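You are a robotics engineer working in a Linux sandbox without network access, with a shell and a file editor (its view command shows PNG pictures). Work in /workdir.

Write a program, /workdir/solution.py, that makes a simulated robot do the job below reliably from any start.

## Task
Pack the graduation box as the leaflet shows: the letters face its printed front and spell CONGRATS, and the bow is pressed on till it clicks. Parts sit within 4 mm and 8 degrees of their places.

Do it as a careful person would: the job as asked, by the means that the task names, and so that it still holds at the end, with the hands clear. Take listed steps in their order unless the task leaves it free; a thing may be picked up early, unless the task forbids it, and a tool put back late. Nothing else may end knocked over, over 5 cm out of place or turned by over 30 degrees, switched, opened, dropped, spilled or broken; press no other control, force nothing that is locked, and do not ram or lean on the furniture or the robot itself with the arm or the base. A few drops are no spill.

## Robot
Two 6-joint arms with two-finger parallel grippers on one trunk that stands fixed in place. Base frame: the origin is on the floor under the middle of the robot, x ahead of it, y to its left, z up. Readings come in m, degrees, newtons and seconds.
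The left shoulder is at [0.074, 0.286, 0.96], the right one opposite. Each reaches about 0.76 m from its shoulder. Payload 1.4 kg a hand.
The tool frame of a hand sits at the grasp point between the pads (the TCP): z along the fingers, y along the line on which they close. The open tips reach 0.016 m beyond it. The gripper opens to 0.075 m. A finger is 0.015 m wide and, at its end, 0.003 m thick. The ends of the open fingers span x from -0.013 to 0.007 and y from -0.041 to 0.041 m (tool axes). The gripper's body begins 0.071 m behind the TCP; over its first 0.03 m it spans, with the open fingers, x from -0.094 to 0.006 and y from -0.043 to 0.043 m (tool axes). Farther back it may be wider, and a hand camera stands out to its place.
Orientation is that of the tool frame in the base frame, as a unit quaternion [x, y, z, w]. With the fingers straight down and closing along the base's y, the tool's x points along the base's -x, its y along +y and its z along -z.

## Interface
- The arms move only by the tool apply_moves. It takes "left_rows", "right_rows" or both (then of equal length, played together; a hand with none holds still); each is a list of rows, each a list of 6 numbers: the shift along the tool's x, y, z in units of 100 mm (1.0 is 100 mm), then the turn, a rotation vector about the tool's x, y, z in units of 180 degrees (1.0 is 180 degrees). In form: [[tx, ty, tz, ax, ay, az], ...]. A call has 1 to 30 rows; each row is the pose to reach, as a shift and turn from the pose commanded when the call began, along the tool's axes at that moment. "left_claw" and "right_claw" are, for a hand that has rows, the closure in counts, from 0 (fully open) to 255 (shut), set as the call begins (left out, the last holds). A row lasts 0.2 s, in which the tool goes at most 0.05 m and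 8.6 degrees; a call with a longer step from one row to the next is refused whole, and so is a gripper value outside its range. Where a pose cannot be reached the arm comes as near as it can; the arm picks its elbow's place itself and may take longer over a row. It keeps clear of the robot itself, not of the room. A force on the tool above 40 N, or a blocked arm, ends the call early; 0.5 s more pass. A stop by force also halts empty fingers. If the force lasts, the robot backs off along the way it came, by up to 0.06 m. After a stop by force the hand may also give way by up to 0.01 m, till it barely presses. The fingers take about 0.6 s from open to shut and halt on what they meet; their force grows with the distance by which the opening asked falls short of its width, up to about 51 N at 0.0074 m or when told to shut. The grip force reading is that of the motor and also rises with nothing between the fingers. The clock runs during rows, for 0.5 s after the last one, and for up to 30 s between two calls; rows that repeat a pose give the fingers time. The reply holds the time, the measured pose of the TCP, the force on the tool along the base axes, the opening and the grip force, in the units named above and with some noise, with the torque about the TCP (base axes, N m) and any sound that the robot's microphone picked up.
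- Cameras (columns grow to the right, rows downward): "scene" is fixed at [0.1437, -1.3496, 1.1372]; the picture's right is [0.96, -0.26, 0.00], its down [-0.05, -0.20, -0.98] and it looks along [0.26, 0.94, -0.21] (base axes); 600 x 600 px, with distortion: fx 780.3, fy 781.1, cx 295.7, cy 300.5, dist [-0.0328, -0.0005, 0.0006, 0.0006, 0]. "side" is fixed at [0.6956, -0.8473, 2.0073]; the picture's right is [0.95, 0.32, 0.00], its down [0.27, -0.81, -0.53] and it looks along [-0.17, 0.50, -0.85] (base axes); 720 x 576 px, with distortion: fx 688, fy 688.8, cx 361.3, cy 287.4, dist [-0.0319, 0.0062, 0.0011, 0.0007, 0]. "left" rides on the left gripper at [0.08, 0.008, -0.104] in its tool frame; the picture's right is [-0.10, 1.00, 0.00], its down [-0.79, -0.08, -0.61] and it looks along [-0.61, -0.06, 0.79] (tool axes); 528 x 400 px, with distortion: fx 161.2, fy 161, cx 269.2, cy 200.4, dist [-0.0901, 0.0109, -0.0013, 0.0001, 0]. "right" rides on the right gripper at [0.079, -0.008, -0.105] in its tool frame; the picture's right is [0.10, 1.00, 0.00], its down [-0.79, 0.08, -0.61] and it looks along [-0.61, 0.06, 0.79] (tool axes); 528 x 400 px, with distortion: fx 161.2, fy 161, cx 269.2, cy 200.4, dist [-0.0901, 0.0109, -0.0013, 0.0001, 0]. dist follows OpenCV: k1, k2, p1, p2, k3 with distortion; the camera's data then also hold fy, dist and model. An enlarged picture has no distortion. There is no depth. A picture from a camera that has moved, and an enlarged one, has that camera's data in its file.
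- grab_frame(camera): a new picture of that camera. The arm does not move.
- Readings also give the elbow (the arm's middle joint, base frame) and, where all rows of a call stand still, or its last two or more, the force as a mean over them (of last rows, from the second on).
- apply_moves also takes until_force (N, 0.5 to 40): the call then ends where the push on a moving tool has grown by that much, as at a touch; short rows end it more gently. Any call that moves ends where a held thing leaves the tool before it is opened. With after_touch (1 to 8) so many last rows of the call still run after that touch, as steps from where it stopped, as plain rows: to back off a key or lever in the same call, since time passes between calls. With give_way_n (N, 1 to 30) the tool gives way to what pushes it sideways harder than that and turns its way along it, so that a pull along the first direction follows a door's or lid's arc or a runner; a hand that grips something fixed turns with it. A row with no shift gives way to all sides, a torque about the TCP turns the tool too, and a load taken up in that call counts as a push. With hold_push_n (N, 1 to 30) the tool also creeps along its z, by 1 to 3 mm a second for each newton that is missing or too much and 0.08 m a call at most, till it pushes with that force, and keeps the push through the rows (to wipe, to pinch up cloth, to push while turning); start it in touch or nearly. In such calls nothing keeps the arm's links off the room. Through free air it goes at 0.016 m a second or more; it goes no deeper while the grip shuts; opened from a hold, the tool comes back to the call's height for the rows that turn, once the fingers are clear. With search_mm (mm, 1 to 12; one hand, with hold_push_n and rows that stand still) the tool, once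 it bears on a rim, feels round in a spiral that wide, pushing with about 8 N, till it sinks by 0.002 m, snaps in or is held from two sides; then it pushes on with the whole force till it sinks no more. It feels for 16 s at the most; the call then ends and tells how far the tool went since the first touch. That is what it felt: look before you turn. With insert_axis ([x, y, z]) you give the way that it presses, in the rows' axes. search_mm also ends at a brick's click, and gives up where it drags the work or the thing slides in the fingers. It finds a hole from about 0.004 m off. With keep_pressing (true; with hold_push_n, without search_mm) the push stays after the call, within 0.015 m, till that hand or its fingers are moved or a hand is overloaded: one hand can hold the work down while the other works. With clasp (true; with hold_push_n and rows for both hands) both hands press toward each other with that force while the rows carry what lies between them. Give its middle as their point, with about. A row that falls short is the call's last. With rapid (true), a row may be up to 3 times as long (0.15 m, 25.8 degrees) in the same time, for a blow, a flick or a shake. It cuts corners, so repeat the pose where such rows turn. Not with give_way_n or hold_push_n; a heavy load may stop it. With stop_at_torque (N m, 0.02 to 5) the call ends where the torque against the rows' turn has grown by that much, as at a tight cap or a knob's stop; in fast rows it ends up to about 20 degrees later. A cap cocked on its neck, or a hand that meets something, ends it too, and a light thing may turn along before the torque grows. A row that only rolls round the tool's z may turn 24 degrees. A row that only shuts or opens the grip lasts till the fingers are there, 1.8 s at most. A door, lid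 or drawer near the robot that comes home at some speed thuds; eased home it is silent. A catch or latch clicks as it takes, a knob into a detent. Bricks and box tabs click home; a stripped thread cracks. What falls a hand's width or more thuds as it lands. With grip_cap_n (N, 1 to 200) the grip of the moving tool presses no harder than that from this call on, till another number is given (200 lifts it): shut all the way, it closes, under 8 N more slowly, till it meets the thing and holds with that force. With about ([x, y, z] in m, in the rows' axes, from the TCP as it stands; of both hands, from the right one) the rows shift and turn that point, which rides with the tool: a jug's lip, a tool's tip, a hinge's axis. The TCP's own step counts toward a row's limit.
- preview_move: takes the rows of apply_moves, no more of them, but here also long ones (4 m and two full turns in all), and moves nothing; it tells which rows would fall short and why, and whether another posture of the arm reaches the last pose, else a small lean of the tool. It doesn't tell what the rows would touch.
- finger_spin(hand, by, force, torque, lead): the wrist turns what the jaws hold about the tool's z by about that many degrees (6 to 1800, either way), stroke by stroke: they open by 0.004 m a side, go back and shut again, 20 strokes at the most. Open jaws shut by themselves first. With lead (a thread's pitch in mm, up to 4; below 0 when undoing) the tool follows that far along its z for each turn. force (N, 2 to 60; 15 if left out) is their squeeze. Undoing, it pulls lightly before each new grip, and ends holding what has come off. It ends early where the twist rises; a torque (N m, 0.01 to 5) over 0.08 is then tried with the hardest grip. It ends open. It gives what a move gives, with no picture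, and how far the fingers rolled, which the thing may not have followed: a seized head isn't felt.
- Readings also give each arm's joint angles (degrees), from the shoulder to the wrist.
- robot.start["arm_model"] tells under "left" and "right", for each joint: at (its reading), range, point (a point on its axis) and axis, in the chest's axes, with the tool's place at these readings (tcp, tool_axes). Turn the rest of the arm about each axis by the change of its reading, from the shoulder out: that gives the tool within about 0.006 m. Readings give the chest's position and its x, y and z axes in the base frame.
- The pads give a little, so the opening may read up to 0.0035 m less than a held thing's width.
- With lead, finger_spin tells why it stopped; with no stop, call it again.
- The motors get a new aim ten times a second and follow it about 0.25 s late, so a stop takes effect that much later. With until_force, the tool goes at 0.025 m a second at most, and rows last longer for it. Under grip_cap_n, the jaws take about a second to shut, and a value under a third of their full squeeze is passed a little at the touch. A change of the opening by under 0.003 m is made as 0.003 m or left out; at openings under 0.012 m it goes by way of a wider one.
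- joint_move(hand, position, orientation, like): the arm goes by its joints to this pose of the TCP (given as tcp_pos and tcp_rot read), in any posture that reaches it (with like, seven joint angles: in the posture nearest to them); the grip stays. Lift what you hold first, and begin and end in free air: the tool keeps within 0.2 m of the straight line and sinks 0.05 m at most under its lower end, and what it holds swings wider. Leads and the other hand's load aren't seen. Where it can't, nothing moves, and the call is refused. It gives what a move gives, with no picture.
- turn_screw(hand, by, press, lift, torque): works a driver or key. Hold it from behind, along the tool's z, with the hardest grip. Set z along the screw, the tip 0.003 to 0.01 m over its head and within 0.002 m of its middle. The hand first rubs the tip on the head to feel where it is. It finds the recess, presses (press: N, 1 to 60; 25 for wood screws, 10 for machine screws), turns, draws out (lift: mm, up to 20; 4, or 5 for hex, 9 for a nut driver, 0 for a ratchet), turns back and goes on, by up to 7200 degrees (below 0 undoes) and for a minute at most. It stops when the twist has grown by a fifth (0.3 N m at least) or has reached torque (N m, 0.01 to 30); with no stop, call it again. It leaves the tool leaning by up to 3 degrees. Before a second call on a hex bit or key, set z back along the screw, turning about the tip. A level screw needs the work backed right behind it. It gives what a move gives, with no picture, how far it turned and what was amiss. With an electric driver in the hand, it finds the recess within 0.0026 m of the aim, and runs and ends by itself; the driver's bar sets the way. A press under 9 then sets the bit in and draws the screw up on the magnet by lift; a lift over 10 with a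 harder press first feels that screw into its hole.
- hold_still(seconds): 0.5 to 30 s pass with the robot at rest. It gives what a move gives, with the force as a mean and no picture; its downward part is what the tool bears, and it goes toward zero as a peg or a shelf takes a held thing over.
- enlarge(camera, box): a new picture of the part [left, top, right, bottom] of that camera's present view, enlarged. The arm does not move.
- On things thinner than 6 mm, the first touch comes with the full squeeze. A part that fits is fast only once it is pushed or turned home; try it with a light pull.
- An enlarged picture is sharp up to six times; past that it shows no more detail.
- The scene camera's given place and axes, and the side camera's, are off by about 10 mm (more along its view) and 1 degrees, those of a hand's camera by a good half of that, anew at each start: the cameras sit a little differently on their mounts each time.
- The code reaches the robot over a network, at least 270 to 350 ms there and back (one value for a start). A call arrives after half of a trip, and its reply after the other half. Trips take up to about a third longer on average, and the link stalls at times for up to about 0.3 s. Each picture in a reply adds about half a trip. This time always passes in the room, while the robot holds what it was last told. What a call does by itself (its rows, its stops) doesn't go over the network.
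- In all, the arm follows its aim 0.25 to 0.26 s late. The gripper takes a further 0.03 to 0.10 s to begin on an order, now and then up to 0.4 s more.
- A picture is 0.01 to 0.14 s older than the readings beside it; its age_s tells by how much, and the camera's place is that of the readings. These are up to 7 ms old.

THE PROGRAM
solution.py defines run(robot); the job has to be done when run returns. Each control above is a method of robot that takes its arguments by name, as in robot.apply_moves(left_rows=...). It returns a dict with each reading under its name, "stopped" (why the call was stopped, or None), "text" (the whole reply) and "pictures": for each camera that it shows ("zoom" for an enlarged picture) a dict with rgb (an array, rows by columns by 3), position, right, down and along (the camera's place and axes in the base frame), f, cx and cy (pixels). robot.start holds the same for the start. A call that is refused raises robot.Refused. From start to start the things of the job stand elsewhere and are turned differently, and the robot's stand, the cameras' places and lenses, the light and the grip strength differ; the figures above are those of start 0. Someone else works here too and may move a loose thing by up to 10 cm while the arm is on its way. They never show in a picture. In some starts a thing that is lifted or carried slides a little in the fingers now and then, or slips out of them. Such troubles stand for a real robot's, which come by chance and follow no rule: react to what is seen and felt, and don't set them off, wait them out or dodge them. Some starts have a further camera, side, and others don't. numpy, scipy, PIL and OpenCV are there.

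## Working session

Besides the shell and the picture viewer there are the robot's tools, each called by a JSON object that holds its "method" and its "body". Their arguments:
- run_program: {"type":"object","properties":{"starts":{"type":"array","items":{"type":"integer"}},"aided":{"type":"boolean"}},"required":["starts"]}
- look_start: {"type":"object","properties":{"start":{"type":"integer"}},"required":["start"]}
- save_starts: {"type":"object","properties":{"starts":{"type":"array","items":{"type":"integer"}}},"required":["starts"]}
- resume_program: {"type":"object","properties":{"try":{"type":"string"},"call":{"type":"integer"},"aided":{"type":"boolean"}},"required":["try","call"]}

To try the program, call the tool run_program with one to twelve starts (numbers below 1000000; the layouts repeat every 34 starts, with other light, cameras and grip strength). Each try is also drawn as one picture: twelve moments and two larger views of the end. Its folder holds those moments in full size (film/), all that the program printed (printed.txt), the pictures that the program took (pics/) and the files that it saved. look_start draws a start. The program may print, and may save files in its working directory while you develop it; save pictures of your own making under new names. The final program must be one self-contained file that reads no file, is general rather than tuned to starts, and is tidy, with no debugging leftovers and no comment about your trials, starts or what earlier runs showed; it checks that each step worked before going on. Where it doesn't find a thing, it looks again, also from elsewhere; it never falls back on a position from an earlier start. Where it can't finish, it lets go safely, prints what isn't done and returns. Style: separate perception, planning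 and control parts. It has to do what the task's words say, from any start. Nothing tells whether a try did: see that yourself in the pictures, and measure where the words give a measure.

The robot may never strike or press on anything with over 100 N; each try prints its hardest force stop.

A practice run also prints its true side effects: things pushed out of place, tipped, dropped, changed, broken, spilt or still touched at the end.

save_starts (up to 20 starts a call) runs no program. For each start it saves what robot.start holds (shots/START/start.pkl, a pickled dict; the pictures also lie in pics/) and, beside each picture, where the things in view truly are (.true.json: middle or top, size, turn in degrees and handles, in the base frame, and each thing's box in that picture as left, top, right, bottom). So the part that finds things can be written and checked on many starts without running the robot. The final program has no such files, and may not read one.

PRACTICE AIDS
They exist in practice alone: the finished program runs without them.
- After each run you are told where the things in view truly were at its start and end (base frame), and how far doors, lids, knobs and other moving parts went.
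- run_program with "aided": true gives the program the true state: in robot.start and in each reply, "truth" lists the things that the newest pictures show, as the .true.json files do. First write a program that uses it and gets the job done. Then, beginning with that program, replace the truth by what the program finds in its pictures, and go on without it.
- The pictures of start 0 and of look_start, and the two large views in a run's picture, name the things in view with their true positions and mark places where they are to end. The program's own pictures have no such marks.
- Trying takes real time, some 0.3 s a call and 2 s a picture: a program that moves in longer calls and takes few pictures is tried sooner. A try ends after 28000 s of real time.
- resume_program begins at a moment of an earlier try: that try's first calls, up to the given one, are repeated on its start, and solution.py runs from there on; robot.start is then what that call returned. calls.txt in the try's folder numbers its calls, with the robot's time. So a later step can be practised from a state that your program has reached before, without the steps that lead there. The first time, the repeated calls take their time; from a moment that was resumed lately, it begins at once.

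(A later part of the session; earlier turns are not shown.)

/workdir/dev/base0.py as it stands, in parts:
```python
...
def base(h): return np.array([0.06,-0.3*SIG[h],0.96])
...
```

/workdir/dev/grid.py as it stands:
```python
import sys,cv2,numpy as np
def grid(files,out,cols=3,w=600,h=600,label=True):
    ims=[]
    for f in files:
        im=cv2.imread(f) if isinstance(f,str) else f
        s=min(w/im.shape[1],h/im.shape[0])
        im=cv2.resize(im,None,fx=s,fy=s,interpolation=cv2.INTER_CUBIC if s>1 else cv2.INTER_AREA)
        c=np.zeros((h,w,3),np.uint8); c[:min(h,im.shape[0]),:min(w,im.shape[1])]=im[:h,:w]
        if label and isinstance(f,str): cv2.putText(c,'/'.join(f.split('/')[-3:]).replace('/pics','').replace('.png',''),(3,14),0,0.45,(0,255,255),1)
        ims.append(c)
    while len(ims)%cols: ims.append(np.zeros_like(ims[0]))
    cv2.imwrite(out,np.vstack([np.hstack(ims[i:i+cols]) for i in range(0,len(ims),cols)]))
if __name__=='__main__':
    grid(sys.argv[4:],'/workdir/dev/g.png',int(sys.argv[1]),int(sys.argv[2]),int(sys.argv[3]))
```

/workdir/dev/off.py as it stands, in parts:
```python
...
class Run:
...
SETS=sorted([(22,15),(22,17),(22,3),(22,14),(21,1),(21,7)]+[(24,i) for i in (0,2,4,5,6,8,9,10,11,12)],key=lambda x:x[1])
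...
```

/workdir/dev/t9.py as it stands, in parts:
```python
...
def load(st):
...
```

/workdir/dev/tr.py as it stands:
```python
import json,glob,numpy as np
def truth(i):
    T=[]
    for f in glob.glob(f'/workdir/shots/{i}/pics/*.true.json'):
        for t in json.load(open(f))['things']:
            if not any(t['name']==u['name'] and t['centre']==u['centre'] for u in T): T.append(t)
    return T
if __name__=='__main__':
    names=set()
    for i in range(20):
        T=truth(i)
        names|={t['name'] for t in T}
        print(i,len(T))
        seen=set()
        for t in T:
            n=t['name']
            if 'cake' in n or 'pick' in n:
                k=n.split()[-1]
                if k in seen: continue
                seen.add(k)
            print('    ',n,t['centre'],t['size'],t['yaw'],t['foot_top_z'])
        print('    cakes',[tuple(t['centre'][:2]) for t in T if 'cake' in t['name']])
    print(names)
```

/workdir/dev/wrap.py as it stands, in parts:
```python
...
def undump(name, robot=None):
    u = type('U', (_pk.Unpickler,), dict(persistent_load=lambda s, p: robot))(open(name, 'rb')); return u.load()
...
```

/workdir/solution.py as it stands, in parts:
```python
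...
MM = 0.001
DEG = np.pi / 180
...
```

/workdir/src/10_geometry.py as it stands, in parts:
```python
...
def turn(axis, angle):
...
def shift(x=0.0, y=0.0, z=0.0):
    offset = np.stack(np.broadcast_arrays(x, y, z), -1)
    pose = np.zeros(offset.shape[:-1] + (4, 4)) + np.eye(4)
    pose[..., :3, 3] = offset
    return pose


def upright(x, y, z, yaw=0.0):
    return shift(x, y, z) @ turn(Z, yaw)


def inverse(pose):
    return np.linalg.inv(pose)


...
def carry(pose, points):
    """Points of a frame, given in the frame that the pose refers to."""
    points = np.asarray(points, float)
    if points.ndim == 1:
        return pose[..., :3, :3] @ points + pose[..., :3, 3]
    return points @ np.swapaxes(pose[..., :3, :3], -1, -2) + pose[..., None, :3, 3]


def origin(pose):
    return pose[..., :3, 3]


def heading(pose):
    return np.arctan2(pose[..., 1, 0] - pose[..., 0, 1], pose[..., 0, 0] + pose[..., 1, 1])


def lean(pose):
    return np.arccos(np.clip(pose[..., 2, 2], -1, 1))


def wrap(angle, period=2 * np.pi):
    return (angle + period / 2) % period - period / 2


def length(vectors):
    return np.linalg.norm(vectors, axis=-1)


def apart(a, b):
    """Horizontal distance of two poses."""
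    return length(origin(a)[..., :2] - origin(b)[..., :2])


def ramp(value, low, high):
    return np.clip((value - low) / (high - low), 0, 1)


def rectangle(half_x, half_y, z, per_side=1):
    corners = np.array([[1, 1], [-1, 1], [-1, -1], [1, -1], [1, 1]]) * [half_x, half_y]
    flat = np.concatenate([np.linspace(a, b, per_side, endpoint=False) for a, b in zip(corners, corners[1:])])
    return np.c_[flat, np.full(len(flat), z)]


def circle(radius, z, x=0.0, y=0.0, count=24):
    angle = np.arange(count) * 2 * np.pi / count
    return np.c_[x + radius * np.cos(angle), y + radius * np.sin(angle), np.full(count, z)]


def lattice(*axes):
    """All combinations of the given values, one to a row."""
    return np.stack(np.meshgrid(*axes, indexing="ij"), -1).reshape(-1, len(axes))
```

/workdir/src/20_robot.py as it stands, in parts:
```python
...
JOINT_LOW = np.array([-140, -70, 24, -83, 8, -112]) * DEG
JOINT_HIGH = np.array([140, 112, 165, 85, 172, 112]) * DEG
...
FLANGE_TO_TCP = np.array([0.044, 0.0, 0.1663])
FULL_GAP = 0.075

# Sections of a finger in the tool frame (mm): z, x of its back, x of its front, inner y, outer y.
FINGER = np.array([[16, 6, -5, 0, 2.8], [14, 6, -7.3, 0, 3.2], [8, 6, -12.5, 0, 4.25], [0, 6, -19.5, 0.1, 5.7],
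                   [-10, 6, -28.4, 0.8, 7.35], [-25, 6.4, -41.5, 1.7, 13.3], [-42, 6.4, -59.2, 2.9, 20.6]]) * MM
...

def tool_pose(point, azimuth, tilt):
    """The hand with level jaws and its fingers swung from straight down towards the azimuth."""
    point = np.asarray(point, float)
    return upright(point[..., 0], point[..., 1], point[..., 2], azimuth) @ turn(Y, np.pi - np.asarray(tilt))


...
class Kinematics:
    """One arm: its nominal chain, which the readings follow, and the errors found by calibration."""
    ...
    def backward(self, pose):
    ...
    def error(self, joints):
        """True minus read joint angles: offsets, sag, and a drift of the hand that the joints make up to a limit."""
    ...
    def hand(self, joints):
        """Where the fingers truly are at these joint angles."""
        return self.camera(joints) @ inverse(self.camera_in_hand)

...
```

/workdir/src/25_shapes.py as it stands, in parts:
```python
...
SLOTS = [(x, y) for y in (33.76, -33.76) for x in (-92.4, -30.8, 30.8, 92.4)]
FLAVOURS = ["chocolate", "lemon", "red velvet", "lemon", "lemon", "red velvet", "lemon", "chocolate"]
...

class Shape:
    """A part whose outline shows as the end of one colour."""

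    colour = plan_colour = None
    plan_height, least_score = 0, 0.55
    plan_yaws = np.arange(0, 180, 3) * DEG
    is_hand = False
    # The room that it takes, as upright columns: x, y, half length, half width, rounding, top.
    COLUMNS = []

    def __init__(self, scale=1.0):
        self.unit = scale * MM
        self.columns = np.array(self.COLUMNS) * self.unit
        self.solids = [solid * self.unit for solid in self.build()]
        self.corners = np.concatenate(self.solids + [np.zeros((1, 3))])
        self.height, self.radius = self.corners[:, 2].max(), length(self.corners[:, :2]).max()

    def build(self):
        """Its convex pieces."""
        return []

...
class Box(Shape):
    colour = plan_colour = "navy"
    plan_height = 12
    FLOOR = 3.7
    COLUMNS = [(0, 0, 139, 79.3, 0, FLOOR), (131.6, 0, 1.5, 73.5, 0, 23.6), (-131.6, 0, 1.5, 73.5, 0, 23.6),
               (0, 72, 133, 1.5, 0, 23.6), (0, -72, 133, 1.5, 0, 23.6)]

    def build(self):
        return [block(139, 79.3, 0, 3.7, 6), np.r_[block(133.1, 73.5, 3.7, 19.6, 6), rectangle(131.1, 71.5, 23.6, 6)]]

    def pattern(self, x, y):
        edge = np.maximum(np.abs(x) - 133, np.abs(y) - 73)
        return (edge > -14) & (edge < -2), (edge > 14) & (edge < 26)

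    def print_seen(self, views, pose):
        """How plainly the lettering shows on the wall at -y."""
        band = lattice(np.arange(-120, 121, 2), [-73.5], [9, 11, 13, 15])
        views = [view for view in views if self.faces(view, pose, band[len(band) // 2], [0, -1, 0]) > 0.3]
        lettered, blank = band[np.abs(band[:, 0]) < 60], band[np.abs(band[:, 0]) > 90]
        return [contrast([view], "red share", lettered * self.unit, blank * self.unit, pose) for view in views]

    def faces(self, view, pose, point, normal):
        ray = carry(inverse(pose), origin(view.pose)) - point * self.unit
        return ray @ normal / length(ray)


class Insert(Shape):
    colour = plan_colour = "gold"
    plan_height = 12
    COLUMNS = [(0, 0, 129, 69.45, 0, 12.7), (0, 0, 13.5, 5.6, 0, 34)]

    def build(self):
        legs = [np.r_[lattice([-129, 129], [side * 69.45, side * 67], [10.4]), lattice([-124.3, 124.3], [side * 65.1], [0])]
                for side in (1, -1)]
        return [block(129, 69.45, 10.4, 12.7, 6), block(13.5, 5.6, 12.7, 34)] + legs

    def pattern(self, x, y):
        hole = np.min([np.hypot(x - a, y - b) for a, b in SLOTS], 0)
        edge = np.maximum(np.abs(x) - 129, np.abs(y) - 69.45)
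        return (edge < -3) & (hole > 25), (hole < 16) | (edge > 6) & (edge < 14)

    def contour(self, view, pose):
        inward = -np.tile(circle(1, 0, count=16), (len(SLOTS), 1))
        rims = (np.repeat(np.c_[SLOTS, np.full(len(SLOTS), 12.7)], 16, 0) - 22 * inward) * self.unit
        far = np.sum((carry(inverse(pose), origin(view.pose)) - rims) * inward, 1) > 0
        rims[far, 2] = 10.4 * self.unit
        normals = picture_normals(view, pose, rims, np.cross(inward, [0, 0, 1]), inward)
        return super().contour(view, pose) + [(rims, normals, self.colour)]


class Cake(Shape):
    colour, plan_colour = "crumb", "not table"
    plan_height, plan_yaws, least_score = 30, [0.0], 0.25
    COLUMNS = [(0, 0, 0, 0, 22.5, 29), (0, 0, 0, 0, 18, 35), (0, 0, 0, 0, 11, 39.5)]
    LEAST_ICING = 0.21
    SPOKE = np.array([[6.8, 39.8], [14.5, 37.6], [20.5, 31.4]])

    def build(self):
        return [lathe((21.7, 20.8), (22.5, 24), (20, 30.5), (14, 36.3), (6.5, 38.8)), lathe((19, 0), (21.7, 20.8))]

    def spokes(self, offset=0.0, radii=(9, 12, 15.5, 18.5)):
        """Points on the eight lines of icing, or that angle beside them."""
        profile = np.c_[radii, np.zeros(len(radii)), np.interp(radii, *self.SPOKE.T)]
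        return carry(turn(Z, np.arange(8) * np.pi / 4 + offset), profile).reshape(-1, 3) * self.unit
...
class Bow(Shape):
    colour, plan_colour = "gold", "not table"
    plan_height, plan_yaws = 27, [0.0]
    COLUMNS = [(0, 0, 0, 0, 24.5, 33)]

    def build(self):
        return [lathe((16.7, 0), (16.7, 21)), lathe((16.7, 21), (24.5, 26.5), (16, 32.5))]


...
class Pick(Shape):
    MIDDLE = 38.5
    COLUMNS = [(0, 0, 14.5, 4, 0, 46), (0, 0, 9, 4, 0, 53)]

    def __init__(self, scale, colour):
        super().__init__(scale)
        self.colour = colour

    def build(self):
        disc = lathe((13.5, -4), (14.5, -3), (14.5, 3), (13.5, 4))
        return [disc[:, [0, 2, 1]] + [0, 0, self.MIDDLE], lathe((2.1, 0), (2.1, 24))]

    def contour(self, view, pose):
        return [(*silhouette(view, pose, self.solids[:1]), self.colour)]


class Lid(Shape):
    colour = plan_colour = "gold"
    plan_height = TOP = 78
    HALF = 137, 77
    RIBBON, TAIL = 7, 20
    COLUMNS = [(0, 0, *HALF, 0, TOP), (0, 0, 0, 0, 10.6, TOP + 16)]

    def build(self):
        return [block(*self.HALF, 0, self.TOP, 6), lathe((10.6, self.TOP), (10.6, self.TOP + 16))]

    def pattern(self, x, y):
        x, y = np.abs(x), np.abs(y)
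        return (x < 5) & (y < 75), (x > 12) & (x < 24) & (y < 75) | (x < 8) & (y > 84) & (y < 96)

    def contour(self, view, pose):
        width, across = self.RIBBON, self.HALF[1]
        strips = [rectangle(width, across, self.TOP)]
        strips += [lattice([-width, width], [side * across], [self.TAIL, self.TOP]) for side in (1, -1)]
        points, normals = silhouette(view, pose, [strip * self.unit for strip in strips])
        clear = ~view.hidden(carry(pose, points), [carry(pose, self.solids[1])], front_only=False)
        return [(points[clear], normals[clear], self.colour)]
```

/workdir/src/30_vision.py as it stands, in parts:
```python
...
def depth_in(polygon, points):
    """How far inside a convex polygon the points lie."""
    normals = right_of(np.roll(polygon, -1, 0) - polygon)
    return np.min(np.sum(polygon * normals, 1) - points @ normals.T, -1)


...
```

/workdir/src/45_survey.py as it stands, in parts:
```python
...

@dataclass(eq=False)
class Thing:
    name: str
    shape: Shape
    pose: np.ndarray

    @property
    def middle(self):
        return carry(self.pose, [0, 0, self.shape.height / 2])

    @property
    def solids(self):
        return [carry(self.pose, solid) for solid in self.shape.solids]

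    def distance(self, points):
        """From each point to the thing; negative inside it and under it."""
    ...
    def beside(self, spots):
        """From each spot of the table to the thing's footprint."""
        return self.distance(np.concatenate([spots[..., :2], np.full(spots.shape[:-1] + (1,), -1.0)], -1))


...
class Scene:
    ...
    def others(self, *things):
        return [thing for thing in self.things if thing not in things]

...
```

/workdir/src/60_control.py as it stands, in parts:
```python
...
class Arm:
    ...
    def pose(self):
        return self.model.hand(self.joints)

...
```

```bash
cd /workdir && python3 - <<'E'
p='/workdir/src/25_shapes.py'; s=open(p).read()
s=s.replace('''class Shape:
''','''@dataclass
class Grip:
    """How a part is held: at spots (x, y, azimuth of the hand), with the fingertips above a floor."""

    spots: list
    height: float
    floor: float
    width: float
    force: float
    slack: float = 9
    most_tilt: float = 58 * DEG


class Shape:
''')
s=s.replace('''    is_hand = False
    # The room''','''    symmetry = 2
    is_hand = False
    # The room''')
s=s.replace('''    FLOOR = 3.7
''','''    FLOOR = 3.7
    symmetry, grip = 1, Grip(lattice([-131.6, 131.6], [-30, 0, 30], [-90 * DEG, 90 * DEG]), 16, 8, 3, 14)
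''')
s=s.replace('''    COLUMNS = [(0, 0, 129, 69.45''','''    grip = Grip([(0, 0, 0)], 26, 16, 11, 14, slack=12)
    COLUMNS = [(0, 0, 129, 69.45''')
s=s.replace('''    LEAST_ICING = 0.21
''','''    symmetry, grip = 24, Grip([(0, 0, 0)], 24, 15, 45, 4)
    LEAST_ICING = 0.21
''')
s=s.replace('''    COLUMNS = [(0, 0, 0, 0, 24.5, 33)]
''','''    symmetry, grip = 24, Grip([(0, 0, 0)], 14, 4, 33.4, 20, slack=15)
    COLUMNS = [(0, 0, 0, 0, 24.5, 33)]
''')
s=s.replace('''    MIDDLE = 38.5
''','''    MIDDLE = 38.5
    grip = Grip([(0, 0, 90 * DEG)], MIDDLE, 0, 29, 12, slack=6)
''')
s=s.replace('''    RIBBON, TAIL = 7, 20
''','''    RIBBON, TAIL = 7, 20
    grip = Grip(lattice([0], [0], np.arange(0, 180, 10) * DEG), TOP + 9, TOP + 1, 21.2, 20, 12, 52 * DEG)
''')
s=s.replace("Grip([(0, 0, 0)], 26, 16, 11, 14, slack=12)","Grip([(0, 0, 0), (0, 0, 90 * DEG)], 26, 16, 19, 14, slack=14)")
open(p,'w').write(s)
p='/workdir/src/20_robot.py'; s=open(p).read()
s=s.replace('''def tool_pose(''','''def hand_balls(gap):
    """The fingers without their very tips, the gripper's body and the camera, as centres and radii."""
    fingers = [lattice(np.linspace(back, front, 3), np.array([-1, 1]) * (gap / 2 + outer), [z])
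               for z, back, front, _, outer in FINGER[2:]]
    centres = np.concatenate(fingers + [lattice([0.006, -0.044, -0.094], [-0.043, 0, 0.043], [-0.065, -0.1]),
                                        lattice([0.09], [-0.008, 0.008], [-0.12])])
    return centres, np.r_[np.zeros(len(centres) - 2), 0.016, 0.016]


def tool_pose(''')
s=s.replace('''FULL_GAP = 0.075
''','''FULL_GAP = 0.075
PAD = np.array([-2.5, 0, 9.5]) * MM
''')
open(p,'w').write(s)
E
cat > src/55_moves.py <<'E'


# ======================================================================================
# Planning: grasps, moves and paths
# ======================================================================================

HOVER = 0.04
CARRYING_HEIGHT = 0.12


def grasps(shape, grip):
    """The hand's poses in the part's frame, for each turn of its symmetry and each way to hold it."""
    tilts = np.linspace(4 * DEG, grip.most_tilt, 14)
    x, y, azimuth = np.repeat(grip.spots, len(tilts), 0).T
    hands = tool_pose(np.c_[x, y, 0 * x] * shape.unit, azimuth, np.resize(tilts, len(x))) @ shift(*-PAD)
    tips = carry(hands, [FINGER[0, 1], 0, FINGER[0, 0]])[:, 2]
    hands[:, 2, 3] += np.maximum(grip.height * shape.unit, grip.floor * shape.unit - tips)
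    return turn(Z, np.arange(shape.symmetry) * 2 * np.pi / shape.symmetry)[:, None] @ hands


def opening(shape, grip):
    return min(FULL_GAP, grip.width * shape.unit + 2 * grip.slack * MM)


def awkwardness(model, hands):
    """How badly the arm stands at these poses; infinite out of reach."""
    joints = model.joints(hands, 2)
    margin = np.minimum(joints - JOINT_LOW, JOINT_HIGH - joints).min(-1)
    radial = model.azimuth(origin(hands))
    swing = np.abs(wrap(np.arctan2(-hands[..., 0, 1], hands[..., 1, 1]) - radial))
    cost = ((np.pi - lean(hands)) / (40 * DEG)) ** 2 + (swing / (60 * DEG)) ** 2 + 2 * ramp(margin, 8 * DEG, 0) ** 2
    cost += 3 * ramp(joints[..., 2], 60 * DEG, JOINT_LOW[2]) ** 2 + 3 * ramp(model.sign * radial, 55 * DEG, 85 * DEG)
    return np.where((margin > 0) & (swing < 85 * DEG) & (np.abs(radial) < 85 * DEG), cost, np.inf)


def crowding(hands, gap, obstacles, table):
    """How close the hand comes to things at these poses; infinite where it would touch them."""
    centres, radii = hand_balls(gap)
    points = carry(hands, centres)
    near = [thing for thing in obstacles if length(origin(hands) - thing.middle).min(initial=1) < thing.shape.radius + 0.2]
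    gaps = np.array([(distance - radii).min(-1) for distance in [points[..., 2] - table] + [thing.distance(points) for thing in near]])
    return np.where(gaps.min(0) > MM, np.sum(4 * ramp(gaps, 10 * MM, 0) ** 3, 0), np.inf)


@dataclass
class Move:
    """The grasp is the hand's pose in the thing's frame. The thing ends at its goal, turned by the twist."""

    side: str
    grip: Grip
    grasp: np.ndarray
    twist: np.ndarray
    cost: float


class Planner:
    def __init__(self, scene, models):
        self.scene, self.models = scene, models
        self.far_limit = origin(scene.box.pose)[0] + 0.1

    def costs(self, thing, grip, pose, gap, ignored=()):
        """For each arm, each turn and each grasp, the cost of having the thing at that pose."""
        hands, costs = pose @ grasps(thing.shape, grip), []
        for model in self.models.values():
            cost = awkwardness(model, hands) + 0.2 * awkwardness(model, shift(z=0.6 * HOVER) @ hands)
            within = np.isfinite(cost)
            cost[within] += crowding(hands[within], gap, self.scene.others(thing, *ignored), self.scene.table)
            costs.append(cost)
        return np.array(costs)

    def taking(self, thing, pose):
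        return self.costs(thing, thing.shape.grip, pose, opening(thing.shape, thing.shape.grip))

    def putting(self, thing, pose):
        return self.costs(thing, thing.shape.grip, pose, opening(thing.shape, thing.shape.grip) - 8 * MM)

    def best_move(self, thing, grip, taking, putting):
        both = taking.min(1) + putting.min(1)
        arm, style = np.unravel_index(np.argmin(both), both.shape)
        hands = grasps(thing.shape, grip)[:, style]
        first, last = hands[np.argmin(taking[arm, :, style])], hands[np.argmin(putting[arm, :, style])]
        return Move(list(self.models)[arm], grip, first, last @ inverse(first), both[arm, style])

    def transfer(self, thing, goal):
        return self.best_move(thing, thing.shape.grip, self.taking(thing, thing.pose), self.putting(thing, goal))

    def drag(self, thing, grip, goal, ignored=()):
        """A move along the table that keeps one grasp all the way."""
        cost = np.mean([self.costs(thing, grip, pose, opening(thing.shape, grip), ignored) for pose in slide(thing.pose, goal, 4)], 0)
        arm, twist, style = np.unravel_index(np.argmin(cost), cost.shape)
        return Move(list(self.models)[arm], grip, grasps(thing.shape, grip)[twist, style], np.eye(4), cost.min())

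    def room(self, shape, poses, obstacles):
        """At each pose, the least distance from the part's footprint to the table's edge and to the obstacles."""
        rims = carry(poses, shape.footprint)
        edge = depth_in(self.scene.outline, rims[..., :2])
        return np.min([edge] + [thing.beside(rims) for thing in obstacles], 0).min(-1)

    def free_places(self, thing, reserved=(), count=24):
        """Places to set the thing down, those first that are handy for an arm and near to it."""
        yaws = [0] if thing.shape.symmetry > 2 else np.arange(0, 180, 30) * DEG
        x, y, yaw = lattice(np.arange(0.22, self.far_limit, 0.03), np.arange(-0.66, 0.67, 0.03), yaws).T
        poses = upright(x, y, self.scene.table, yaw)
        room = self.room(thing.shape, poses, self.scene.others(thing) + list(reserved))
        room = np.minimum(room, self.far_limit - carry(poses, thing.shape.footprint)[..., 0].max(-1))
        handy = np.min([np.abs(length(np.c_[x, y] - model.base[:2]) - 0.38) for model in self.models.values()], 0)
        order = np.argsort(handy + 0.3 * apart(poses, thing.pose) - 2 * np.minimum(room, 0.05))
        return poses[order[room[order] > 0.02][:count]]

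    def stopover(self, thing, goal=None, reserved=()):
        """The best place to set the thing down on its way to the goal, the move there, and the cost of both moves."""
        grip, taking = thing.shape.grip, self.taking(thing, thing.pose)
        putting = None if goal is None else self.putting(thing, goal)
        best = None, None, np.inf
        for place in self.free_places(thing, reserved):
            there = self.taking(thing, place)
            move = self.best_move(thing, grip, taking, there)
            cost = move.cost + (there.min() if goal is None else self.best_move(thing, grip, there, putting).cost)
            if cost < best[2]:
                best = place, move, cost
        return best

    def swept(self, thing, goal):
        return [Thing(thing.name, thing.shape, pose) for pose in slide(thing.pose, goal, 7)]

    def in_the_way(self, thing, goal):
        swept = self.swept(thing, goal)
        return [other for other in self.scene.cakes + [self.scene.bow]
                if min(part.beside(other.middle) for part in swept) < other.shape.radius + 0.02]

    def packing_cost(self, poses):
        """How awkward the corner slots are to fill, with the box at each of these poses."""
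        scene, cost = self.scene, 0
        for side, shape, height in (("left", scene.cakes[0].shape, 4), ("right", scene.picks[0].shape, 20)):
            hands = grasps(shape, shape.grip)[::max(1, shape.symmetry // 8)].reshape(-1, 4, 4)
            for x, y in (SLOTS[0], SLOTS[3], SLOTS[4], SLOTS[7]):
                slots = poses @ shift(x * shape.unit, y * shape.unit, height * shape.unit)
                cost = cost + np.minimum(awkwardness(self.models[side], slots[:, None] @ hands).min(1), 12)
        return cost

    def packing_places(self):
        """Places for the box, the best first: handy for both arms, with little to clear away."""
        scene, box = self.scene, self.scene.box
        x, y, yaw = lattice(np.arange(-0.2, 0.01, 0.02), np.arange(-0.09, 0.1, 0.03), np.arange(-20, 41, 10) * DEG).T
        poses = upright(*(origin(box.pose) + np.c_[x, y, 0 * x]).T, heading(box.pose) + yaw)
        fixed = [scene.rack, scene.insert, scene.lid]
        room = np.min([self.room(box.shape, pose, fixed) for pose in slide(box.pose, poses, 5)[1:]], 0)
        poses = np.r_[[box.pose], poses[room > 0.02]]
        cost = self.packing_cost(poses) + 1.5 * (np.arange(len(poses)) > 0)
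        cost += [1.0 * len(self.in_the_way(box, pose)) for pose in poses]
        return poses[np.argsort(cost)], np.sort(cost)


def slide(first, last, count):
    """Poses from one upright pose to another."""
    share = np.linspace(0, 1, count).reshape((-1,) + (1,) * (np.ndim(last) - 2))
    points = origin(first) + share[..., None] * (origin(last) - origin(first))
    return upright(*np.moveaxis(points, -1, 0), heading(first) + share * wrap(heading(last) - heading(first)))
E
python3 - <<'E'
p='/workdir/src/25_shapes.py'; s=open(p).read()
s=s.replace('''        self.solids = [solid * self.unit for solid in self.build()]
''','''        self.footprint = np.concatenate([np.zeros((1, 3))] + [rectangle(*column[2:4], 0, 8) + circle(column[4], 0, count=32)
                                                              for column in self.columns[:1]])
        self.solids = [solid * self.unit for solid in self.build()]
''')
open(p,'w').write(s)
E
cat > dev/t31.py <<'E'
from off import *
D=undump('/workdir/dev/scenes.pkl')
def desc(m,th,goal,P):
    if m is None or not np.isfinite(m.cost): return '--'
    md=P.models[m.side]; a=th.pose@m.grasp; b=goal@m.twist@m.grasp
    return '%s t%d c%.1f J3 %d/%d'%(m.side[0],(np.pi-lean(a))/DEG,m.cost,md.joints(a)[2]/DEG,md.joints(b)[2]/DEG)
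for st,(S0,models) in D.items():
    if len(sys.argv)>1 and str(st) not in sys.argv[1:]: continue
    S=S0
    for th in S.things: th.shape=type(th.shape)(S.scale,*([th.shape.colour] if 'pick' in th.name else []))
    P=Planner(S,models); t=time.time(); u=S.box.shape.unit
    poses,cost=P.packing_places(); tg=poses[0]; way=P.in_the_way(S.box,tg)
    print('== %d box'%st,origin(S.box.pose)[:2],round(wrap(heading(S.box.pose),np.pi)/DEG),'->',origin(tg)[:2],round(wrap(heading(tg),np.pi)/DEG),'cost %.1f (stay %.1f) way %d  %.1fs'%(cost[0],P.packing_cost(S.box.pose[None])[0],len(way),time.time()-t))
    out=[]
    if apart(tg,S.box.pose)>0 or abs(heading(tg)-heading(S.box.pose))>0:
        for th in way:
            pl,m,c=P.stopover(th,None,P.swept(S.box,tg)); out.append(th.name[:3]+' '+desc(m,th,pl,P)); th.pose=pl if pl is not None else th.pose
        m=P.drag(S.box,Box.grip,tg); out.append('drag '+desc(m,S.box,tg,P)); S.box.pose=tg
    def go(th,goal):
        m=P.transfer(th,goal); r=th.name[:3]+' '+desc(m,th,goal,P)
        if m.cost>9:
            pl,m2,c=P.stopover(th,goal); r+=' [via %s total %.1f]'%(desc(m2,th,pl,P),c)
        th.pose=goal; out.append(r)
    go(S.insert,tg@shift(z=3.7*u)); print('   ',' | '.join(out)); out=[]
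    left=list(S.cakes)
    for (x,y),f in zip(SLOTS,FLAVOURS):
        g=tg@shift(x*u,y*u,3.7*u); th=min([c for c in left if c.name.startswith(f)],key=lambda c:P.transfer(c,g).cost); left.remove(th); go(th,g)
    print('   ',' | '.join(o[4:] for o in out)); out=[]
    for (x,y),th in zip(SLOTS,S.picks): go(th,tg@shift(x*u,y*u,20*u))
    print('    picks',' '.join(o.split(' J3')[0][6:] for o in out)); out=[]
    go(S.lid,tg@shift(z=3.7*u)); go(S.bow,tg@shift(z=82*u)); print('   ',' | '.join(out),'%.1fs'%(time.time()-t))
E
cd dev && python3 t31.py
```

```text
== 0 box [ 0.521 -0.014] -85 -> [ 0.521 -0.014] -85 cost 5.0 (stay 5.0) way 0  1.6s
    ins r t45 c3.6 J3 50/98
    l t16 c0.6 J3 122/55 | r t28 c1.3 J3 129/60 | r t20 c1.1 J3 93/51 | l t41 c2.9 J3 69/52 | l t4 c0.1 J3 118/57 | l t12 c0.3 J3 96/57 | l t45 c5.4 J3 38/81 | l t28 c1.6 J3 157/49
    picks t37 c3.1 t28 c2.0 t24 c1.1 t20 c0.8 t24 c1.8 t16 c0.8 t8 c0.5 t4 c0.2
    lid l t26 c1.3 J3 79/57 | bow r t20 c0.7 J3 117/57 2.5s
== 1 box [0.505 0.024] 89 -> [ 0.445 -0.006] -51 cost 4.4 (stay 6.5) way 1  1.2s
    bow r t4 c0.0 J3 86/115 | drag r t8 c0.1 J3 69/59 | ins r t24 c1.1 J3 53/88
    l t4 c0.2 J3 108/89 | l t4 c0.6 J3 76/67 | l t16 c0.5 J3 90/63 | l t28 c1.3 J3 150/61 | l t4 c0.2 J3 77/95 | l t37 c2.7 J3 54/113 | l t12 c0.5 J3 81/59 | l t24 c1.2 J3 150/53
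    picks t16 c0.6 t16 c0.5 t16 c0.6 t20 c0.7 t4 c0.1 t4 c0.1 t4 c0.0 t8 c0.2
    lid l t48 c3.6 J3 55/119 | bow r t12 c0.2 J3 125/58 2.6s
== 2 box [ 0.635 -0.004] 73 -> [0.495 0.026] -67 cost 6.0 (stay 33.9) way 1  1.9s
    lem l t8 c0.1 J3 63/85 | drag r t20 c0.6 J3 50/79 | ins -- [via -- total inf]
    l t28 c1.4 J3 114/59 | l t16 c1.2 J3 98/55 | l t4 c0.2 J3 99/57 | l t4 c0.1 J3 94/79 | l t33 c1.7 J3 85/54 | l t24 c1.0 J3 54/61 | l t12 c1.3 J3 104/55 | l t4 c0.1 J3 57/60
    picks t12 c0.3 t12 c0.4 t16 c0.7 t20 c1.0 t24 c1.0 t24 c1.4 t28 c1.5 t33 c2.2
    lid l t51 c5.6 J3 48/86 | bow l t16 c0.5 J3 58/57 3.7s
== 3 box [ 0.535 -0.022] -86 -> [ 0.435 -0.022] -76 cost 5.6 (stay 5.8) way 2  1.4s
    red l t4 c0.0 J3 92/75 | bow r t4 c0.0 J3 96/67 | drag r t4 c0.1 J3 56/89 | ins r t49 c5.1 J3 47/124
    l t12 c0.3 J3 57/84 | l t8 c1.1 J3 92/56 | l t20 c0.7 J3 102/61 | l t28 c1.3 J3 133/55 | l t4 c0.1 J3 97/86 | l t4 c0.1 J3 96/67 | l t41 c4.0 J3 47/93 | l t53 c5.8 J3 46/106
    picks t16 c0.9 t12 c0.5 t8 c0.3 t4 c0.1 t4 c0.5 t4 c0.3 t4 c0.2 t4 c0.1
    lid l t44 c3.5 J3 55/102 | bow r t4 c0.1 J3 67/58 3.1s
== 4 box [ 0.498 -0.105] 83 -> [ 0.498 -0.105] 83 cost 5.4 (stay 5.4) way 0  0.8s
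    ins r t28 c1.8 J3 52/96
    r t4 c0.2 J3 77/87 | r t28 c1.5 J3 54/112 | r t8 c0.8 J3 55/70 | l t16 c0.5 J3 121/61 | r t37 c2.6 J3 54/107 | r t33 c2.3 J3 51/98 | l t37 c2.7 J3 73/53 | l t28 c1.4 J3 116/58
    picks t4 c0.2 t4 c0.4 t4 c0.6 t12 c0.9 t4 c0.2 t8 c0.5 t16 c0.8 t24 c1.6
    lid l t33 c2.1 J3 69/54 | bow r t12 c0.3 J3 117/68 1.7s
== 5 box [0.632 0.032] -81 -> [0.552 0.062] -61 cost 9.9 (stay 23.0) way 2  1.0s
    red l t4 c0.0 J3 84/69 | bow l t8 c0.1 J3 82/64 | drag r t28 c0.8 J3 48/61 | ins -- [via r t53 c5.1 J3 48/126 total 8.9]
    l t16 c0.6 J3 52/72 | l t20 c1.9 J3 105/52 | l t28 c1.5 J3 109/51 | l t41 c2.8 J3 105/52 | l t4 c0.1 J3 79/66 | l t28 c1.4 J3 55/90 | l t24 c2.0 J3 79/49 | l t49 c5.8 J3 40/82
    picks t45 c3.6 t41 c3.0 t41 c2.9 t41 c2.7 t33 c1.8 t28 c1.5 t24 c1.2 t24 c1.2
    lid l t51 c5.4 J3 51/74 | bow l t24 c1.1 J3 92/60 2.9s
== 6 box [ 0.59  -0.058] 69 -> [ 0.45  -0.028] -81 cost 6.8 (stay 22.3) way 3  2.1s
    lem r t4 c0.0 J3 92/72 | lem l t4 c0.0 J3 89/106 | bow r t4 c0.0 J3 59/109 | drag r t4 c0.2 J3 64/92 | ins r t24 c2.5 J3 59/85
    l t24 c1.1 J3 64/59 | r t4 c0.2 J3 72/80 | l t4 c0.1 J3 75/61 | l t4 c0.1 J3 106/81 | l t28 c1.6 J3 104/49 | l t20 c0.7 J3 117/55 | l t12 c1.2 J3 86/57 | l t4 c0.1 J3 103/59
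    picks t4 c0.2 t4 c0.3 t4 c0.4 t8 c0.6 t4 c0.2 t8 c0.3 t12 c0.6 t20 c1.1
    lid l t37 c2.7 J3 54/93 | bow r t8 c0.1 J3 114/64 4.1s
== 7 box [ 0.639 -0.089] -87 -> [ 0.479 -0.029] -57 cost 8.6 (stay 32.6) way 4  1.0s
    lem l t8 c0.1 J3 78/84 | lem l t4 c0.0 J3 75/81 | cho l t8 c0.2 J3 55/87 | bow r t4 c0.0 J3 80/102 | drag r t24 c0.5 J3 55/89 | ins r t20 c0.8 J3 53/78
    l t4 c0.1 J3 80/61 | l t20 c1.4 J3 103/69 | l t24 c1.2 J3 134/50 | l t37 c2.5 J3 133/49 | l t4 c0.3 J3 81/73 | l t8 c0.5 J3 120/54 | l t24 c1.3 J3 125/58 | l t37 c2.6 J3 134/51
    picks t20 c0.7 t20 c0.7 t20 c0.7 t20 c0.7 t8 c0.2 t4 c0.1 t4 c0.1 t8 c0.1
    lid l t26 c2.1 J3 52/61 | bow r t12 c0.3 J3 113/55 3.5s
== 8 box [ 0.586 -0.077] 83 -> [ 0.506 -0.047] -77 cost 6.7 (stay 20.5) way 1  1.2s
    cho l t8 c0.1 J3 60/108 | drag r t8 c0.1 J3 55/71 | ins r t37 c2.4 J3 53/99
    r t24 c1.8 J3 51/97 | r t4 c0.2 J3 72/57 | l t16 c0.5 J3 76/56 | l t8 c0.1 J3 124/60 | r t16 c0.8 J3 52/56 | l t33 c2.1 J3 122/47 | l t28 c2.4 J3 132/56 | l t16 c0.5 J3 118/55
    picks t4 c0.0 t8 c0.2 t8 c0.4 t16 c0.7 t16 c0.5 t20 c0.8 t24 c1.0 t28 c1.5
    lid l t29 c1.9 J3 61/56 | bow r t16 c0.5 J3 113/59 2.6s
== 9 box [0.586 0.103] -88 -> [0.506 0.103] -68 cost 8.2 (stay 29.2) way 1  1.0s
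    bow l t4 c0.0 J3 88/104 | drag l t8 c0.3 J3 51/102 | ins -- [via -- total inf]
    l t4 c0.1 J3 60/65 | l t8 c0.8 J3 89/55 | l t24 c1.0 J3 54/72 | l t28 c1.3 J3 100/58 | l t4 c0.0 J3 93/88 | -- [via -- total inf] | l t8 c1.0 J3 52/58 | l t20 c0.7 J3 127/61
    picks t45 c4.5 t45 c3.6 t33 c2.6 t33 c2.4 t37 c2.9 t28 c2.2 t24 c1.4 t20 c1.2
    lid l t48 c5.5 J3 47/82 | bow l t12 c0.2 J3 115/61 2.8s
== 10 box [ 0.599 -0.028] 67 -> [ 0.499 -0.028] -73 cost 5.8 (stay 30.4) way 1  1.6s
    cho l t4 c0.0 J3 93/77 | drag r t4 c0.2 J3 58/65 | ins r t45 c5.3 J3 52/65
    r t28 c1.4 J3 59/105 | l t24 c1.7 J3 128/56 | l t8 c0.2 J3 80/55 | l t4 c0.0 J3 69/72 | l t41 c2.7 J3 148/56 | l t28 c1.3 J3 121/57 | l t24 c3.1 J3 51/67 | l t8 c0.1 J3 84/58
    picks t4 c0.0 t4 c0.1 t8 c0.4 t12 c0.6 t16 c0.5 t20 c0.8 t20 c1.0 t28 c1.5
    lid l t40 c3.7 J3 53/68 | bow r t16 c0.4 J3 116/61 2.9s
== 11 box [ 0.597 -0.036] -79 -> [ 0.497 -0.006] -59 cost 5.8 (stay 9.4) way 1  2.8s
    lem l t8 c0.1 J3 59/110 | drag r t20 c0.4 J3 55/76 | ins -- [via r t41 c3.7 J3 49/97 total 4.7]
    l t4 c0.1 J3 100/64 | r t24 c1.2 J3 115/59 | l t24 c0.9 J3 134/58 | l t37 c2.1 J3 143/58 | l t4 c0.2 J3 106/78 | l t8 c0.4 J3 56/61 | l t20 c1.2 J3 134/56 | l t33 c2.1 J3 136/54
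    picks t24 c1.3 t24 c1.2 t24 c0.9 t24 c1.0 t12 c0.6 t12 c0.2 t12 c0.3 t12 c0.3
    lid l t18 c1.3 J3 57/55 | bow r t20 c0.6 J3 109/62 4.6s
== 12 box [ 0.423 -0.09 ] 86 -> [ 0.423 -0.09 ] 86 cost 3.4 (stay 3.4) way 0  1.4s
    ins r t20 c1.7 J3 57/99
    r t12 c1.2 J3 52/117 | r t4 c0.4 J3 76/98 | l t8 c0.2 J3 142/54 | l t4 c0.1 J3 148/66 | r t20 c1.1 J3 51/109 | r t4 c0.3 J3 144/77 | l t20 c1.3 J3 142/54 | l t12 c0.3 J3 116/56
    picks t4 c0.2 t4 c0.4 t4 c0.7 t4 c0.7 t4 c0.2 t4 c0.4 t4 c0.4 t12 c0.8
    lid l t22 c1.3 J3 73/56 | bow r t4 c0.0 J3 125/76 2.4s
== 14 box [ 0.544 -0.021] 87 -> [ 0.464 -0.051] -63 cost 6.6 (stay 7.6) way 2  1.5s
    cho l t4 c0.0 J3 79/98 | bow r t4 c0.0 J3 85/67 | drag r t4 c0.1 J3 59/70 | ins -- [via r t49 c4.3 J3 50/120 total 5.5]
    l t37 c2.7 J3 139/56 | l t24 c1.4 J3 104/53 | l t12 c0.5 J3 114/60 | l t4 c0.2 J3 77/70 | l t41 c2.8 J3 146/55 | r t20 c0.8 J3 59/78 | l t20 c1.4 J3 73/64 | l t12 c0.2 J3 60/74
    picks t4 c0.1 t4 c0.2 t4 c0.0 t4 c0.1 t12 c0.5 t12 c0.2 t12 c0.4 t16 c0.5
    lid -- [via -- total inf] | bow r t8 c0.1 J3 75/61 4.1s
== 15 box [0.586 0.038] -88 -> [ 0.486 -0.052] -78 cost 8.3 (stay 20.7) way 3  1.1s
    lem l t4 c0.0 J3 77/74 | cho l t4 c0.0 J3 65/90 | bow r t4 c0.0 J3 65/60 | drag r t20 c0.5 J3 47/92 | ins -- [via -- total inf]
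    l t16 c0.4 J3 108/63 | l t28 c2.3 J3 112/54 | l t33 c1.7 J3 118/55 | l t41 c3.1 J3 130/47 | l t4 c0.1 J3 105/57 | l t12 c0.4 J3 116/52 | l t53 c6.4 J3 44/72 | l t33 c2.3 J3 142/47
    picks t28 c1.5 t20 c1.0 t16 c0.8 t16 c0.5 t16 c0.7 t12 c0.5 t8 c0.2 t4 c0.1
    lid l t26 c1.7 J3 52/55 | bow r t16 c0.4 J3 82/60 3.4s
== 17 box [ 0.606 -0.003] -78 -> [ 0.486 -0.003] -78 cost 6.5 (stay 9.7) way 2  1.3s
    lem l t4 c0.0 J3 97/93 | bow r t8 c0.1 J3 62/96 | drag r t20 c0.4 J3 48/100 | ins r t33 c1.9 J3 58/93
    l t8 c0.1 J3 68/64 | l t16 c1.2 J3 110/59 | l t24 c0.9 J3 104/60 | l t33 c1.8 J3 140/55 | l t4 c0.0 J3 102/78 | l t4 c0.1 J3 64/58 | -- [via -- total inf] | l t24 c1.1 J3 128/56
    picks t28 c2.0 t24 c1.4 t16 c0.7 t12 c0.6 t16 c1.2 t8 c0.5 t4 c0.4 t4 c0.2
    lid l t37 c2.6 J3 48/94 | bow r t16 c0.4 J3 107/62 3.4s
```

```bash
cd /workdir/dev && cat > t32.py <<'E'
from off import *
for i in range(20):
    T=truth(i); L=np.array([.06,.3]); Rr=np.array([.06,-.3])
    c=sorted([(round(min(length(np.array(t['centre'][:2])-b) for b in (L,Rr)),3),t['centre'][:2]) for t in T if 'cake' in t['name']])[-2:]
    ins=[t for t in T if 'insert' in t['name']][0]; p=np.array(ins['centre'][:2])-Rr
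    print(i,c,'ins r %.3f swing %d'%(length(p),wrap(ins['yaw']*DEG-np.arctan2(p[1],p[0]),np.pi/2)/DEG), 'z',T[0]['foot_top_z'][0])
m=Kinematics('left',[0,0,.96])
for z in (0.76,0.826):
  for t in (45,50,55,58,62,66,70,75,80):
    r=np.arange(.6,.8,.001); H=tool_pose(np.c_[.06+r,.3+0*r,z+0*r],0,t*DEG)@shift(*-PAD); q=m.backward(H)
    c=carry(H[0],[.09,0,-.12])
    print(z,t,[round(r[q[:,2]>k*DEG].max(),3) for k in (40,30,24)],'J2 %d J4 %d'%tuple(q[q[:,2]>24*DEG][-1,[1,3]]/DEG),'camera bottom rel pad %.0f, behind %.0f'%((c[2]-.016-z)/MM,(.66-c[0])/MM))
E
python3 t32.py
```

```text
0 [(np.float64(0.613), [0.667, 0.211]), (np.float64(0.67), [0.671, 0.026])] ins r 0.665 swing 3 z 0.737
1 [(np.float64(0.469), [0.523, 0.227]), (np.float64(0.63), [0.638, 0.05])] ins r 0.562 swing 3 z 0.737
2 [(np.float64(0.537), [0.596, 0.327]), (np.float64(0.568), [0.602, 0.469])] ins r 0.685 swing 32 z 0.738
3 [(np.float64(0.645), [0.683, 0.132]), (np.float64(0.687), [0.688, 0.021])] ins r 0.626 swing 42 z 0.731
4 [(np.float64(0.588), [0.604, 0.076]), (np.float64(0.613), [0.63, -0.075])] ins r 0.594 swing -9 z 0.735
5 [(np.float64(0.583), [0.642, 0.275]), (np.float64(0.683), [0.74, 0.236])] ins r 0.667 swing -31 z 0.734
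6 [(np.float64(0.467), [0.515, 0.196]), (np.float64(0.551), [0.595, 0.168])] ins r 0.569 swing 20 z 0.74
7 [(np.float64(0.442), [0.465, 0.123]), (np.float64(0.489), [0.469, 0.032])] ins r 0.546 swing 4 z 0.732
8 [(np.float64(0.476), [0.511, 0.453]), (np.float64(0.477), [0.44, 0.011])] ins r 0.618 swing 16 z 0.742
9 [(np.float64(0.566), [0.626, 0.309]), (np.float64(0.708), [0.736, 0.09])] ins r 0.693 swing 28 z 0.732
10 [(np.float64(0.464), [0.521, 0.246]), (np.float64(0.581), [0.635, 0.217])] ins r 0.665 swing -13 z 0.745
11 [(np.float64(0.498), [0.463, 0.007]), (np.float64(0.501), [0.495, 0.549])] ins r 0.642 swing 9 z 0.741
12 [(np.float64(0.339), [0.386, 0.393]), (np.float64(0.555), [0.559, -0.056])] ins r 0.548 swing 3 z 0.74
13 [(np.float64(0.48), [0.518, 0.155]), (np.float64(0.589), [0.575, -0.014])] ins r 0.476 swing -34 z 0.746
14 [(np.float64(0.497), [0.554, 0.35]), (np.float64(0.508), [0.55, 0.433])] ins r 0.674 swing -13 z 0.739
15 [(np.float64(0.449), [0.422, 0.035]), (np.float64(0.685), [0.718, 0.11])] ins r 0.718 swing -7 z 0.735
16 [(np.float64(0.376), [0.433, 0.255]), (np.float64(0.428), [0.434, 0.091])] ins r 0.586 swing -32 z 0.737
17 [(np.float64(0.476), [0.485, 0.514]), (np.float64(0.714), [0.734, 0.064])] ins r 0.611 swing 11 z 0.734
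18 [(np.float64(0.383), [0.328, 0.026]), (np.float64(0.416), [0.431, 0.488])] ins r 0.551 swing -16 z 0.735
19 [(np.float64(0.467), [0.447, 0.562]), (np.float64(0.539), [0.597, 0.249])] ins r 0.598 swing -1 z 0.735
0.76 45 [np.float64(0.67), np.float64(0.678), np.float64(0.681)] J2 83 J4 26 camera bottom rel pad 10, behind 157
0.76 50 [np.float64(0.687), np.float64(0.695), np.float64(0.698)] J2 84 J4 19 camera bottom rel pad -4, behind 159
0.76 55 [np.float64(0.703), np.float64(0.711), np.float64(0.714)] J2 86 J4 12 camera bottom rel pad -17, behind 159
0.76 58 [np.float64(0.711), np.float64(0.719), np.float64(0.723)] J2 88 J4 9 camera bottom rel pad -26, behind 159
0.76 62 [np.float64(0.721), np.float64(0.73), np.float64(0.733)] J2 89 J4 3 camera bottom rel pad -37, behind 158
0.76 66 [np.float64(0.73), np.float64(0.738), np.float64(0.741)] J2 90 J4 -2 camera bottom rel pad -48, behind 156
0.76 70 [np.float64(0.737), np.float64(0.745), np.float64(0.749)] J2 93 J4 -7 camera bottom rel pad -59, behind 153
0.76 75 [np.float64(0.744), np.float64(0.752), np.float64(0.755)] J2 94 J4 -15 camera bottom rel pad -72, behind 149
0.76 80 [np.float64(0.748), np.float64(0.756), np.float64(0.759)] J2 97 J4 -22 camera bottom rel pad -85, behind 144
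0.826 45 [np.float64(0.664), np.float64(0.673), np.float64(0.676)] J2 76 J4 33 camera bottom rel pad 10, behind 157
0.826 50 [np.float64(0.684), np.float64(0.692), np.float64(0.695)] J2 77 J4 26 camera bottom rel pad -4, behind 159
0.826 55 [np.float64(0.701), np.float64(0.71), np.float64(0.713)] J2 79 J4 20 camera bottom rel pad -17, behind 159
0.826 58 [np.float64(0.711), np.float64(0.719), np.float64(0.722)] J2 80 J4 15 camera bottom rel pad -26, behind 159
0.826 62 [np.float64(0.723), np.float64(0.731), np.float64(0.734)] J2 81 J4 10 camera bottom rel pad -37, behind 158
0.826 66 [np.float64(0.734), np.float64(0.742), np.float64(0.745)] J2 83 J4 5 camera bottom rel pad -48, behind 156
0.826 70 [np.float64(0.743), np.float64(0.751), np.float64(0.754)] J2 85 J4 0 camera bottom rel pad -59, behind 153
0.826 75 [np.float64(0.752), np.float64(0.76), np.float64(0.763)] J2 87 J4 -8 camera bottom rel pad -72, behind 149
0.826 80 [np.float64(0.759), np.float64(0.767), np.float64(0.77)] J2 89 J4 -15 camera bottom rel pad -85, behind 144
```

```bash
cd /workdir && python3 - <<'E'
import pickle
s=pickle.load(open('shots/0/start.pkl','rb'))
am=s['arm_model']
for j in (am['left']['joints'] if 'joints' in am['left'] else am['left']): print(j)
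E
cd dev; cat > t33.py <<'E'
from off import *
for n,st in SETS[:8]:
    R=Run(n,st)
    for s,a in R.job.arms.items():
        q=np.array([10,85,26,15,90,0])*DEG
        print(st,s,np.round(a.model.error(q)/DEG,1),'min J3 seen',round(min(m['q'][2] for m in R.moves if m['side']==s)/DEG))
E
python3 t33.py
```

```text
at
range
point
axis
slides
tcp
tool_axes
0 left [-0.1  4.5 -8.2  6.5  0.3  0.5] min J3 seen 33
0 right [-0.   4.7 -8.2  7.9 -0.4 -2.5] min J3 seen 31
1 left [ 0.4  4.3 -8.   7.1  1.3 -5.6] min J3 seen 29
1 right [-0.4 -3.5  8.7 -6.6 -0.9  1.9] min J3 seen 24
2 left [0.1 0.6 0.  0.  0.4 3.7] min J3 seen 20
2 right [ 0.2 -0.6  2.3 -1.7  0.5  0.7] min J3 seen 28
3 left [ 1.2 -4.3  8.6 -4.4  4.3  1.7] min J3 seen 21
3 right [ 0.4  4.2 -8.   6.2  1.9  1.2] min J3 seen 18
4 left [-0.   5.  -8.6  5.6 -0.   0.1] min J3 seen 29
4 right [-0.1  4.4 -8.   5.3 -0.6 -1.4] min J3 seen 30
5 left [-0.9  3.4 -5.9  2.8 -3.   0.5] min J3 seen 31
5 right [ 0.9  3.7 -6.7  4.4  3.2  1.7] min J3 seen 32
6 left [-0.1  4.3 -8.5  5.7 -0.7  1.9] min J3 seen 27
6 right [-0.2  4.7 -8.7  9.4 -1.  -0.2] min J3 seen 33
7 left [ 0.2 -3.7  8.8 -6.   1.4  1. ] min J3 seen 25
7 right [ 0.1 -2.6  6.4 -4.6 -0.2 -0. ] min J3 seen 24
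```

```bash
cd /workdir && python3 - <<'E'
import pickle
s=pickle.load(open('shots/0/start.pkl','rb'))
am=s['arm_model']
print(am['left']['range'],am['left']['at'])
E
cd dev; cat > t33.py <<'E'
from off import *
for n,st in SETS:
    R=Run(n,st); o=[]
    for s,a in R.job.arms.items():
        m=a.model; rr=np.arange(.62,.76,.001); az=-m.sign*-20*DEG
        H=tool_pose(np.c_[m.base[0]+rr*np.cos(az),m.base[1]+rr*np.sin(az),0*rr+R.job.calibration.kit[2]+.026],az,55*DEG)@shift(*-PAD)
        q=m.joints(H); ok=m.margin(H)>0; e=length(origin(m.hand(q))-origin(H))/MM
        k=np.flatnonzero(ok)[-1]
        o.append('%s max r %.3f J3 %.0f ikerr %.1f  J3 at .68,.70: %.0f %.0f'%(s,rr[k],q[k,2]/DEG,e[ok].max(),q[60,2]/DEG,q[80,2]/DEG))
    print(st,' | '.join(o))
E
python3 t33.py
```

```text
[[-148.0, 173.0], [-88.0, 118.0], [0.0, 0.0], [2.0, 175.0], [-88.0, 88.0], [2.0, 178.0], [-118.0, 118.0]] [46.07, 20.15, 0.0, 87.19, 71.48, 91.04, 45.16]
0 left max r 0.716 J3 30 ikerr 0.0  J3 at .68,.70: 61 48 | right max r 0.714 J3 32 ikerr 0.0  J3 at .68,.70: 63 50
1 left max r 0.714 J3 32 ikerr 0.0  J3 at .68,.70: 65 50 | right max r 0.710 J3 25 ikerr 0.0  J3 at .68,.70: 51 35
2 left max r 0.714 J3 26 ikerr 0.0  J3 at .68,.70: 57 43 | right max r 0.712 J3 26 ikerr 0.0  J3 at .68,.70: 57 42
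3 left max r 0.708 J3 25 ikerr 0.0  J3 at .68,.70: 54 37 | right max r 0.715 J3 30 ikerr 0.0  J3 at .68,.70: 60 47
4 left max r 0.715 J3 30 ikerr 0.0  J3 at .68,.70: 60 46 | right max r 0.715 J3 30 ikerr 0.0  J3 at .68,.70: 59 46
5 left max r 0.714 J3 26 ikerr 0.0  J3 at .68,.70: 57 43 | right max r 0.715 J3 30 ikerr 0.0  J3 at .68,.70: 60 46
6 left max r 0.715 J3 30 ikerr 0.0  J3 at .68,.70: 60 46 | right max r 0.714 J3 32 ikerr 0.0  J3 at .68,.70: 65 51
7 left max r 0.710 J3 24 ikerr 0.0  J3 at .68,.70: 54 37 | right max r 0.711 J3 23 ikerr 0.3  J3 at .68,.70: 55 40
8 left max r 0.709 J3 24 ikerr 0.0  J3 at .68,.70: 52 34 | right max r 0.716 J3 26 ikerr 0.0  J3 at .68,.70: 59 45
9 left max r 0.711 J3 24 ikerr 0.1  J3 at .68,.70: 56 40 | right max r 0.715 J3 28 ikerr 0.0  J3 at .68,.70: 59 46
10 left max r 0.715 J3 32 ikerr 0.0  J3 at .68,.70: 66 52 | right max r 0.716 J3 30 ikerr 0.0  J3 at .68,.70: 64 52
11 left max r 0.715 J3 31 ikerr 0.0  J3 at .68,.70: 65 51 | right max r 0.715 J3 25 ikerr 0.0  J3 at .68,.70: 57 43
12 left max r 0.710 J3 24 ikerr 0.0  J3 at .68,.70: 52 35 | right max r 0.715 J3 27 ikerr 0.0  J3 at .68,.70: 58 45
14 left max r 0.709 J3 25 ikerr 0.0  J3 at .68,.70: 54 38 | right max r 0.715 J3 30 ikerr 0.0  J3 at .68,.70: 60 47
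15 left max r 0.710 J3 24 ikerr 0.0  J3 at .68,.70: 51 35 | right max r 0.709 J3 25 ikerr 0.0  J3 at .68,.70: 48 34
17 left max r 0.714 J3 31 ikerr 0.0  J3 at .68,.70: 62 49 | right max r 0.715 J3 30 ikerr 0.0  J3 at .68,.70: 65 50
```

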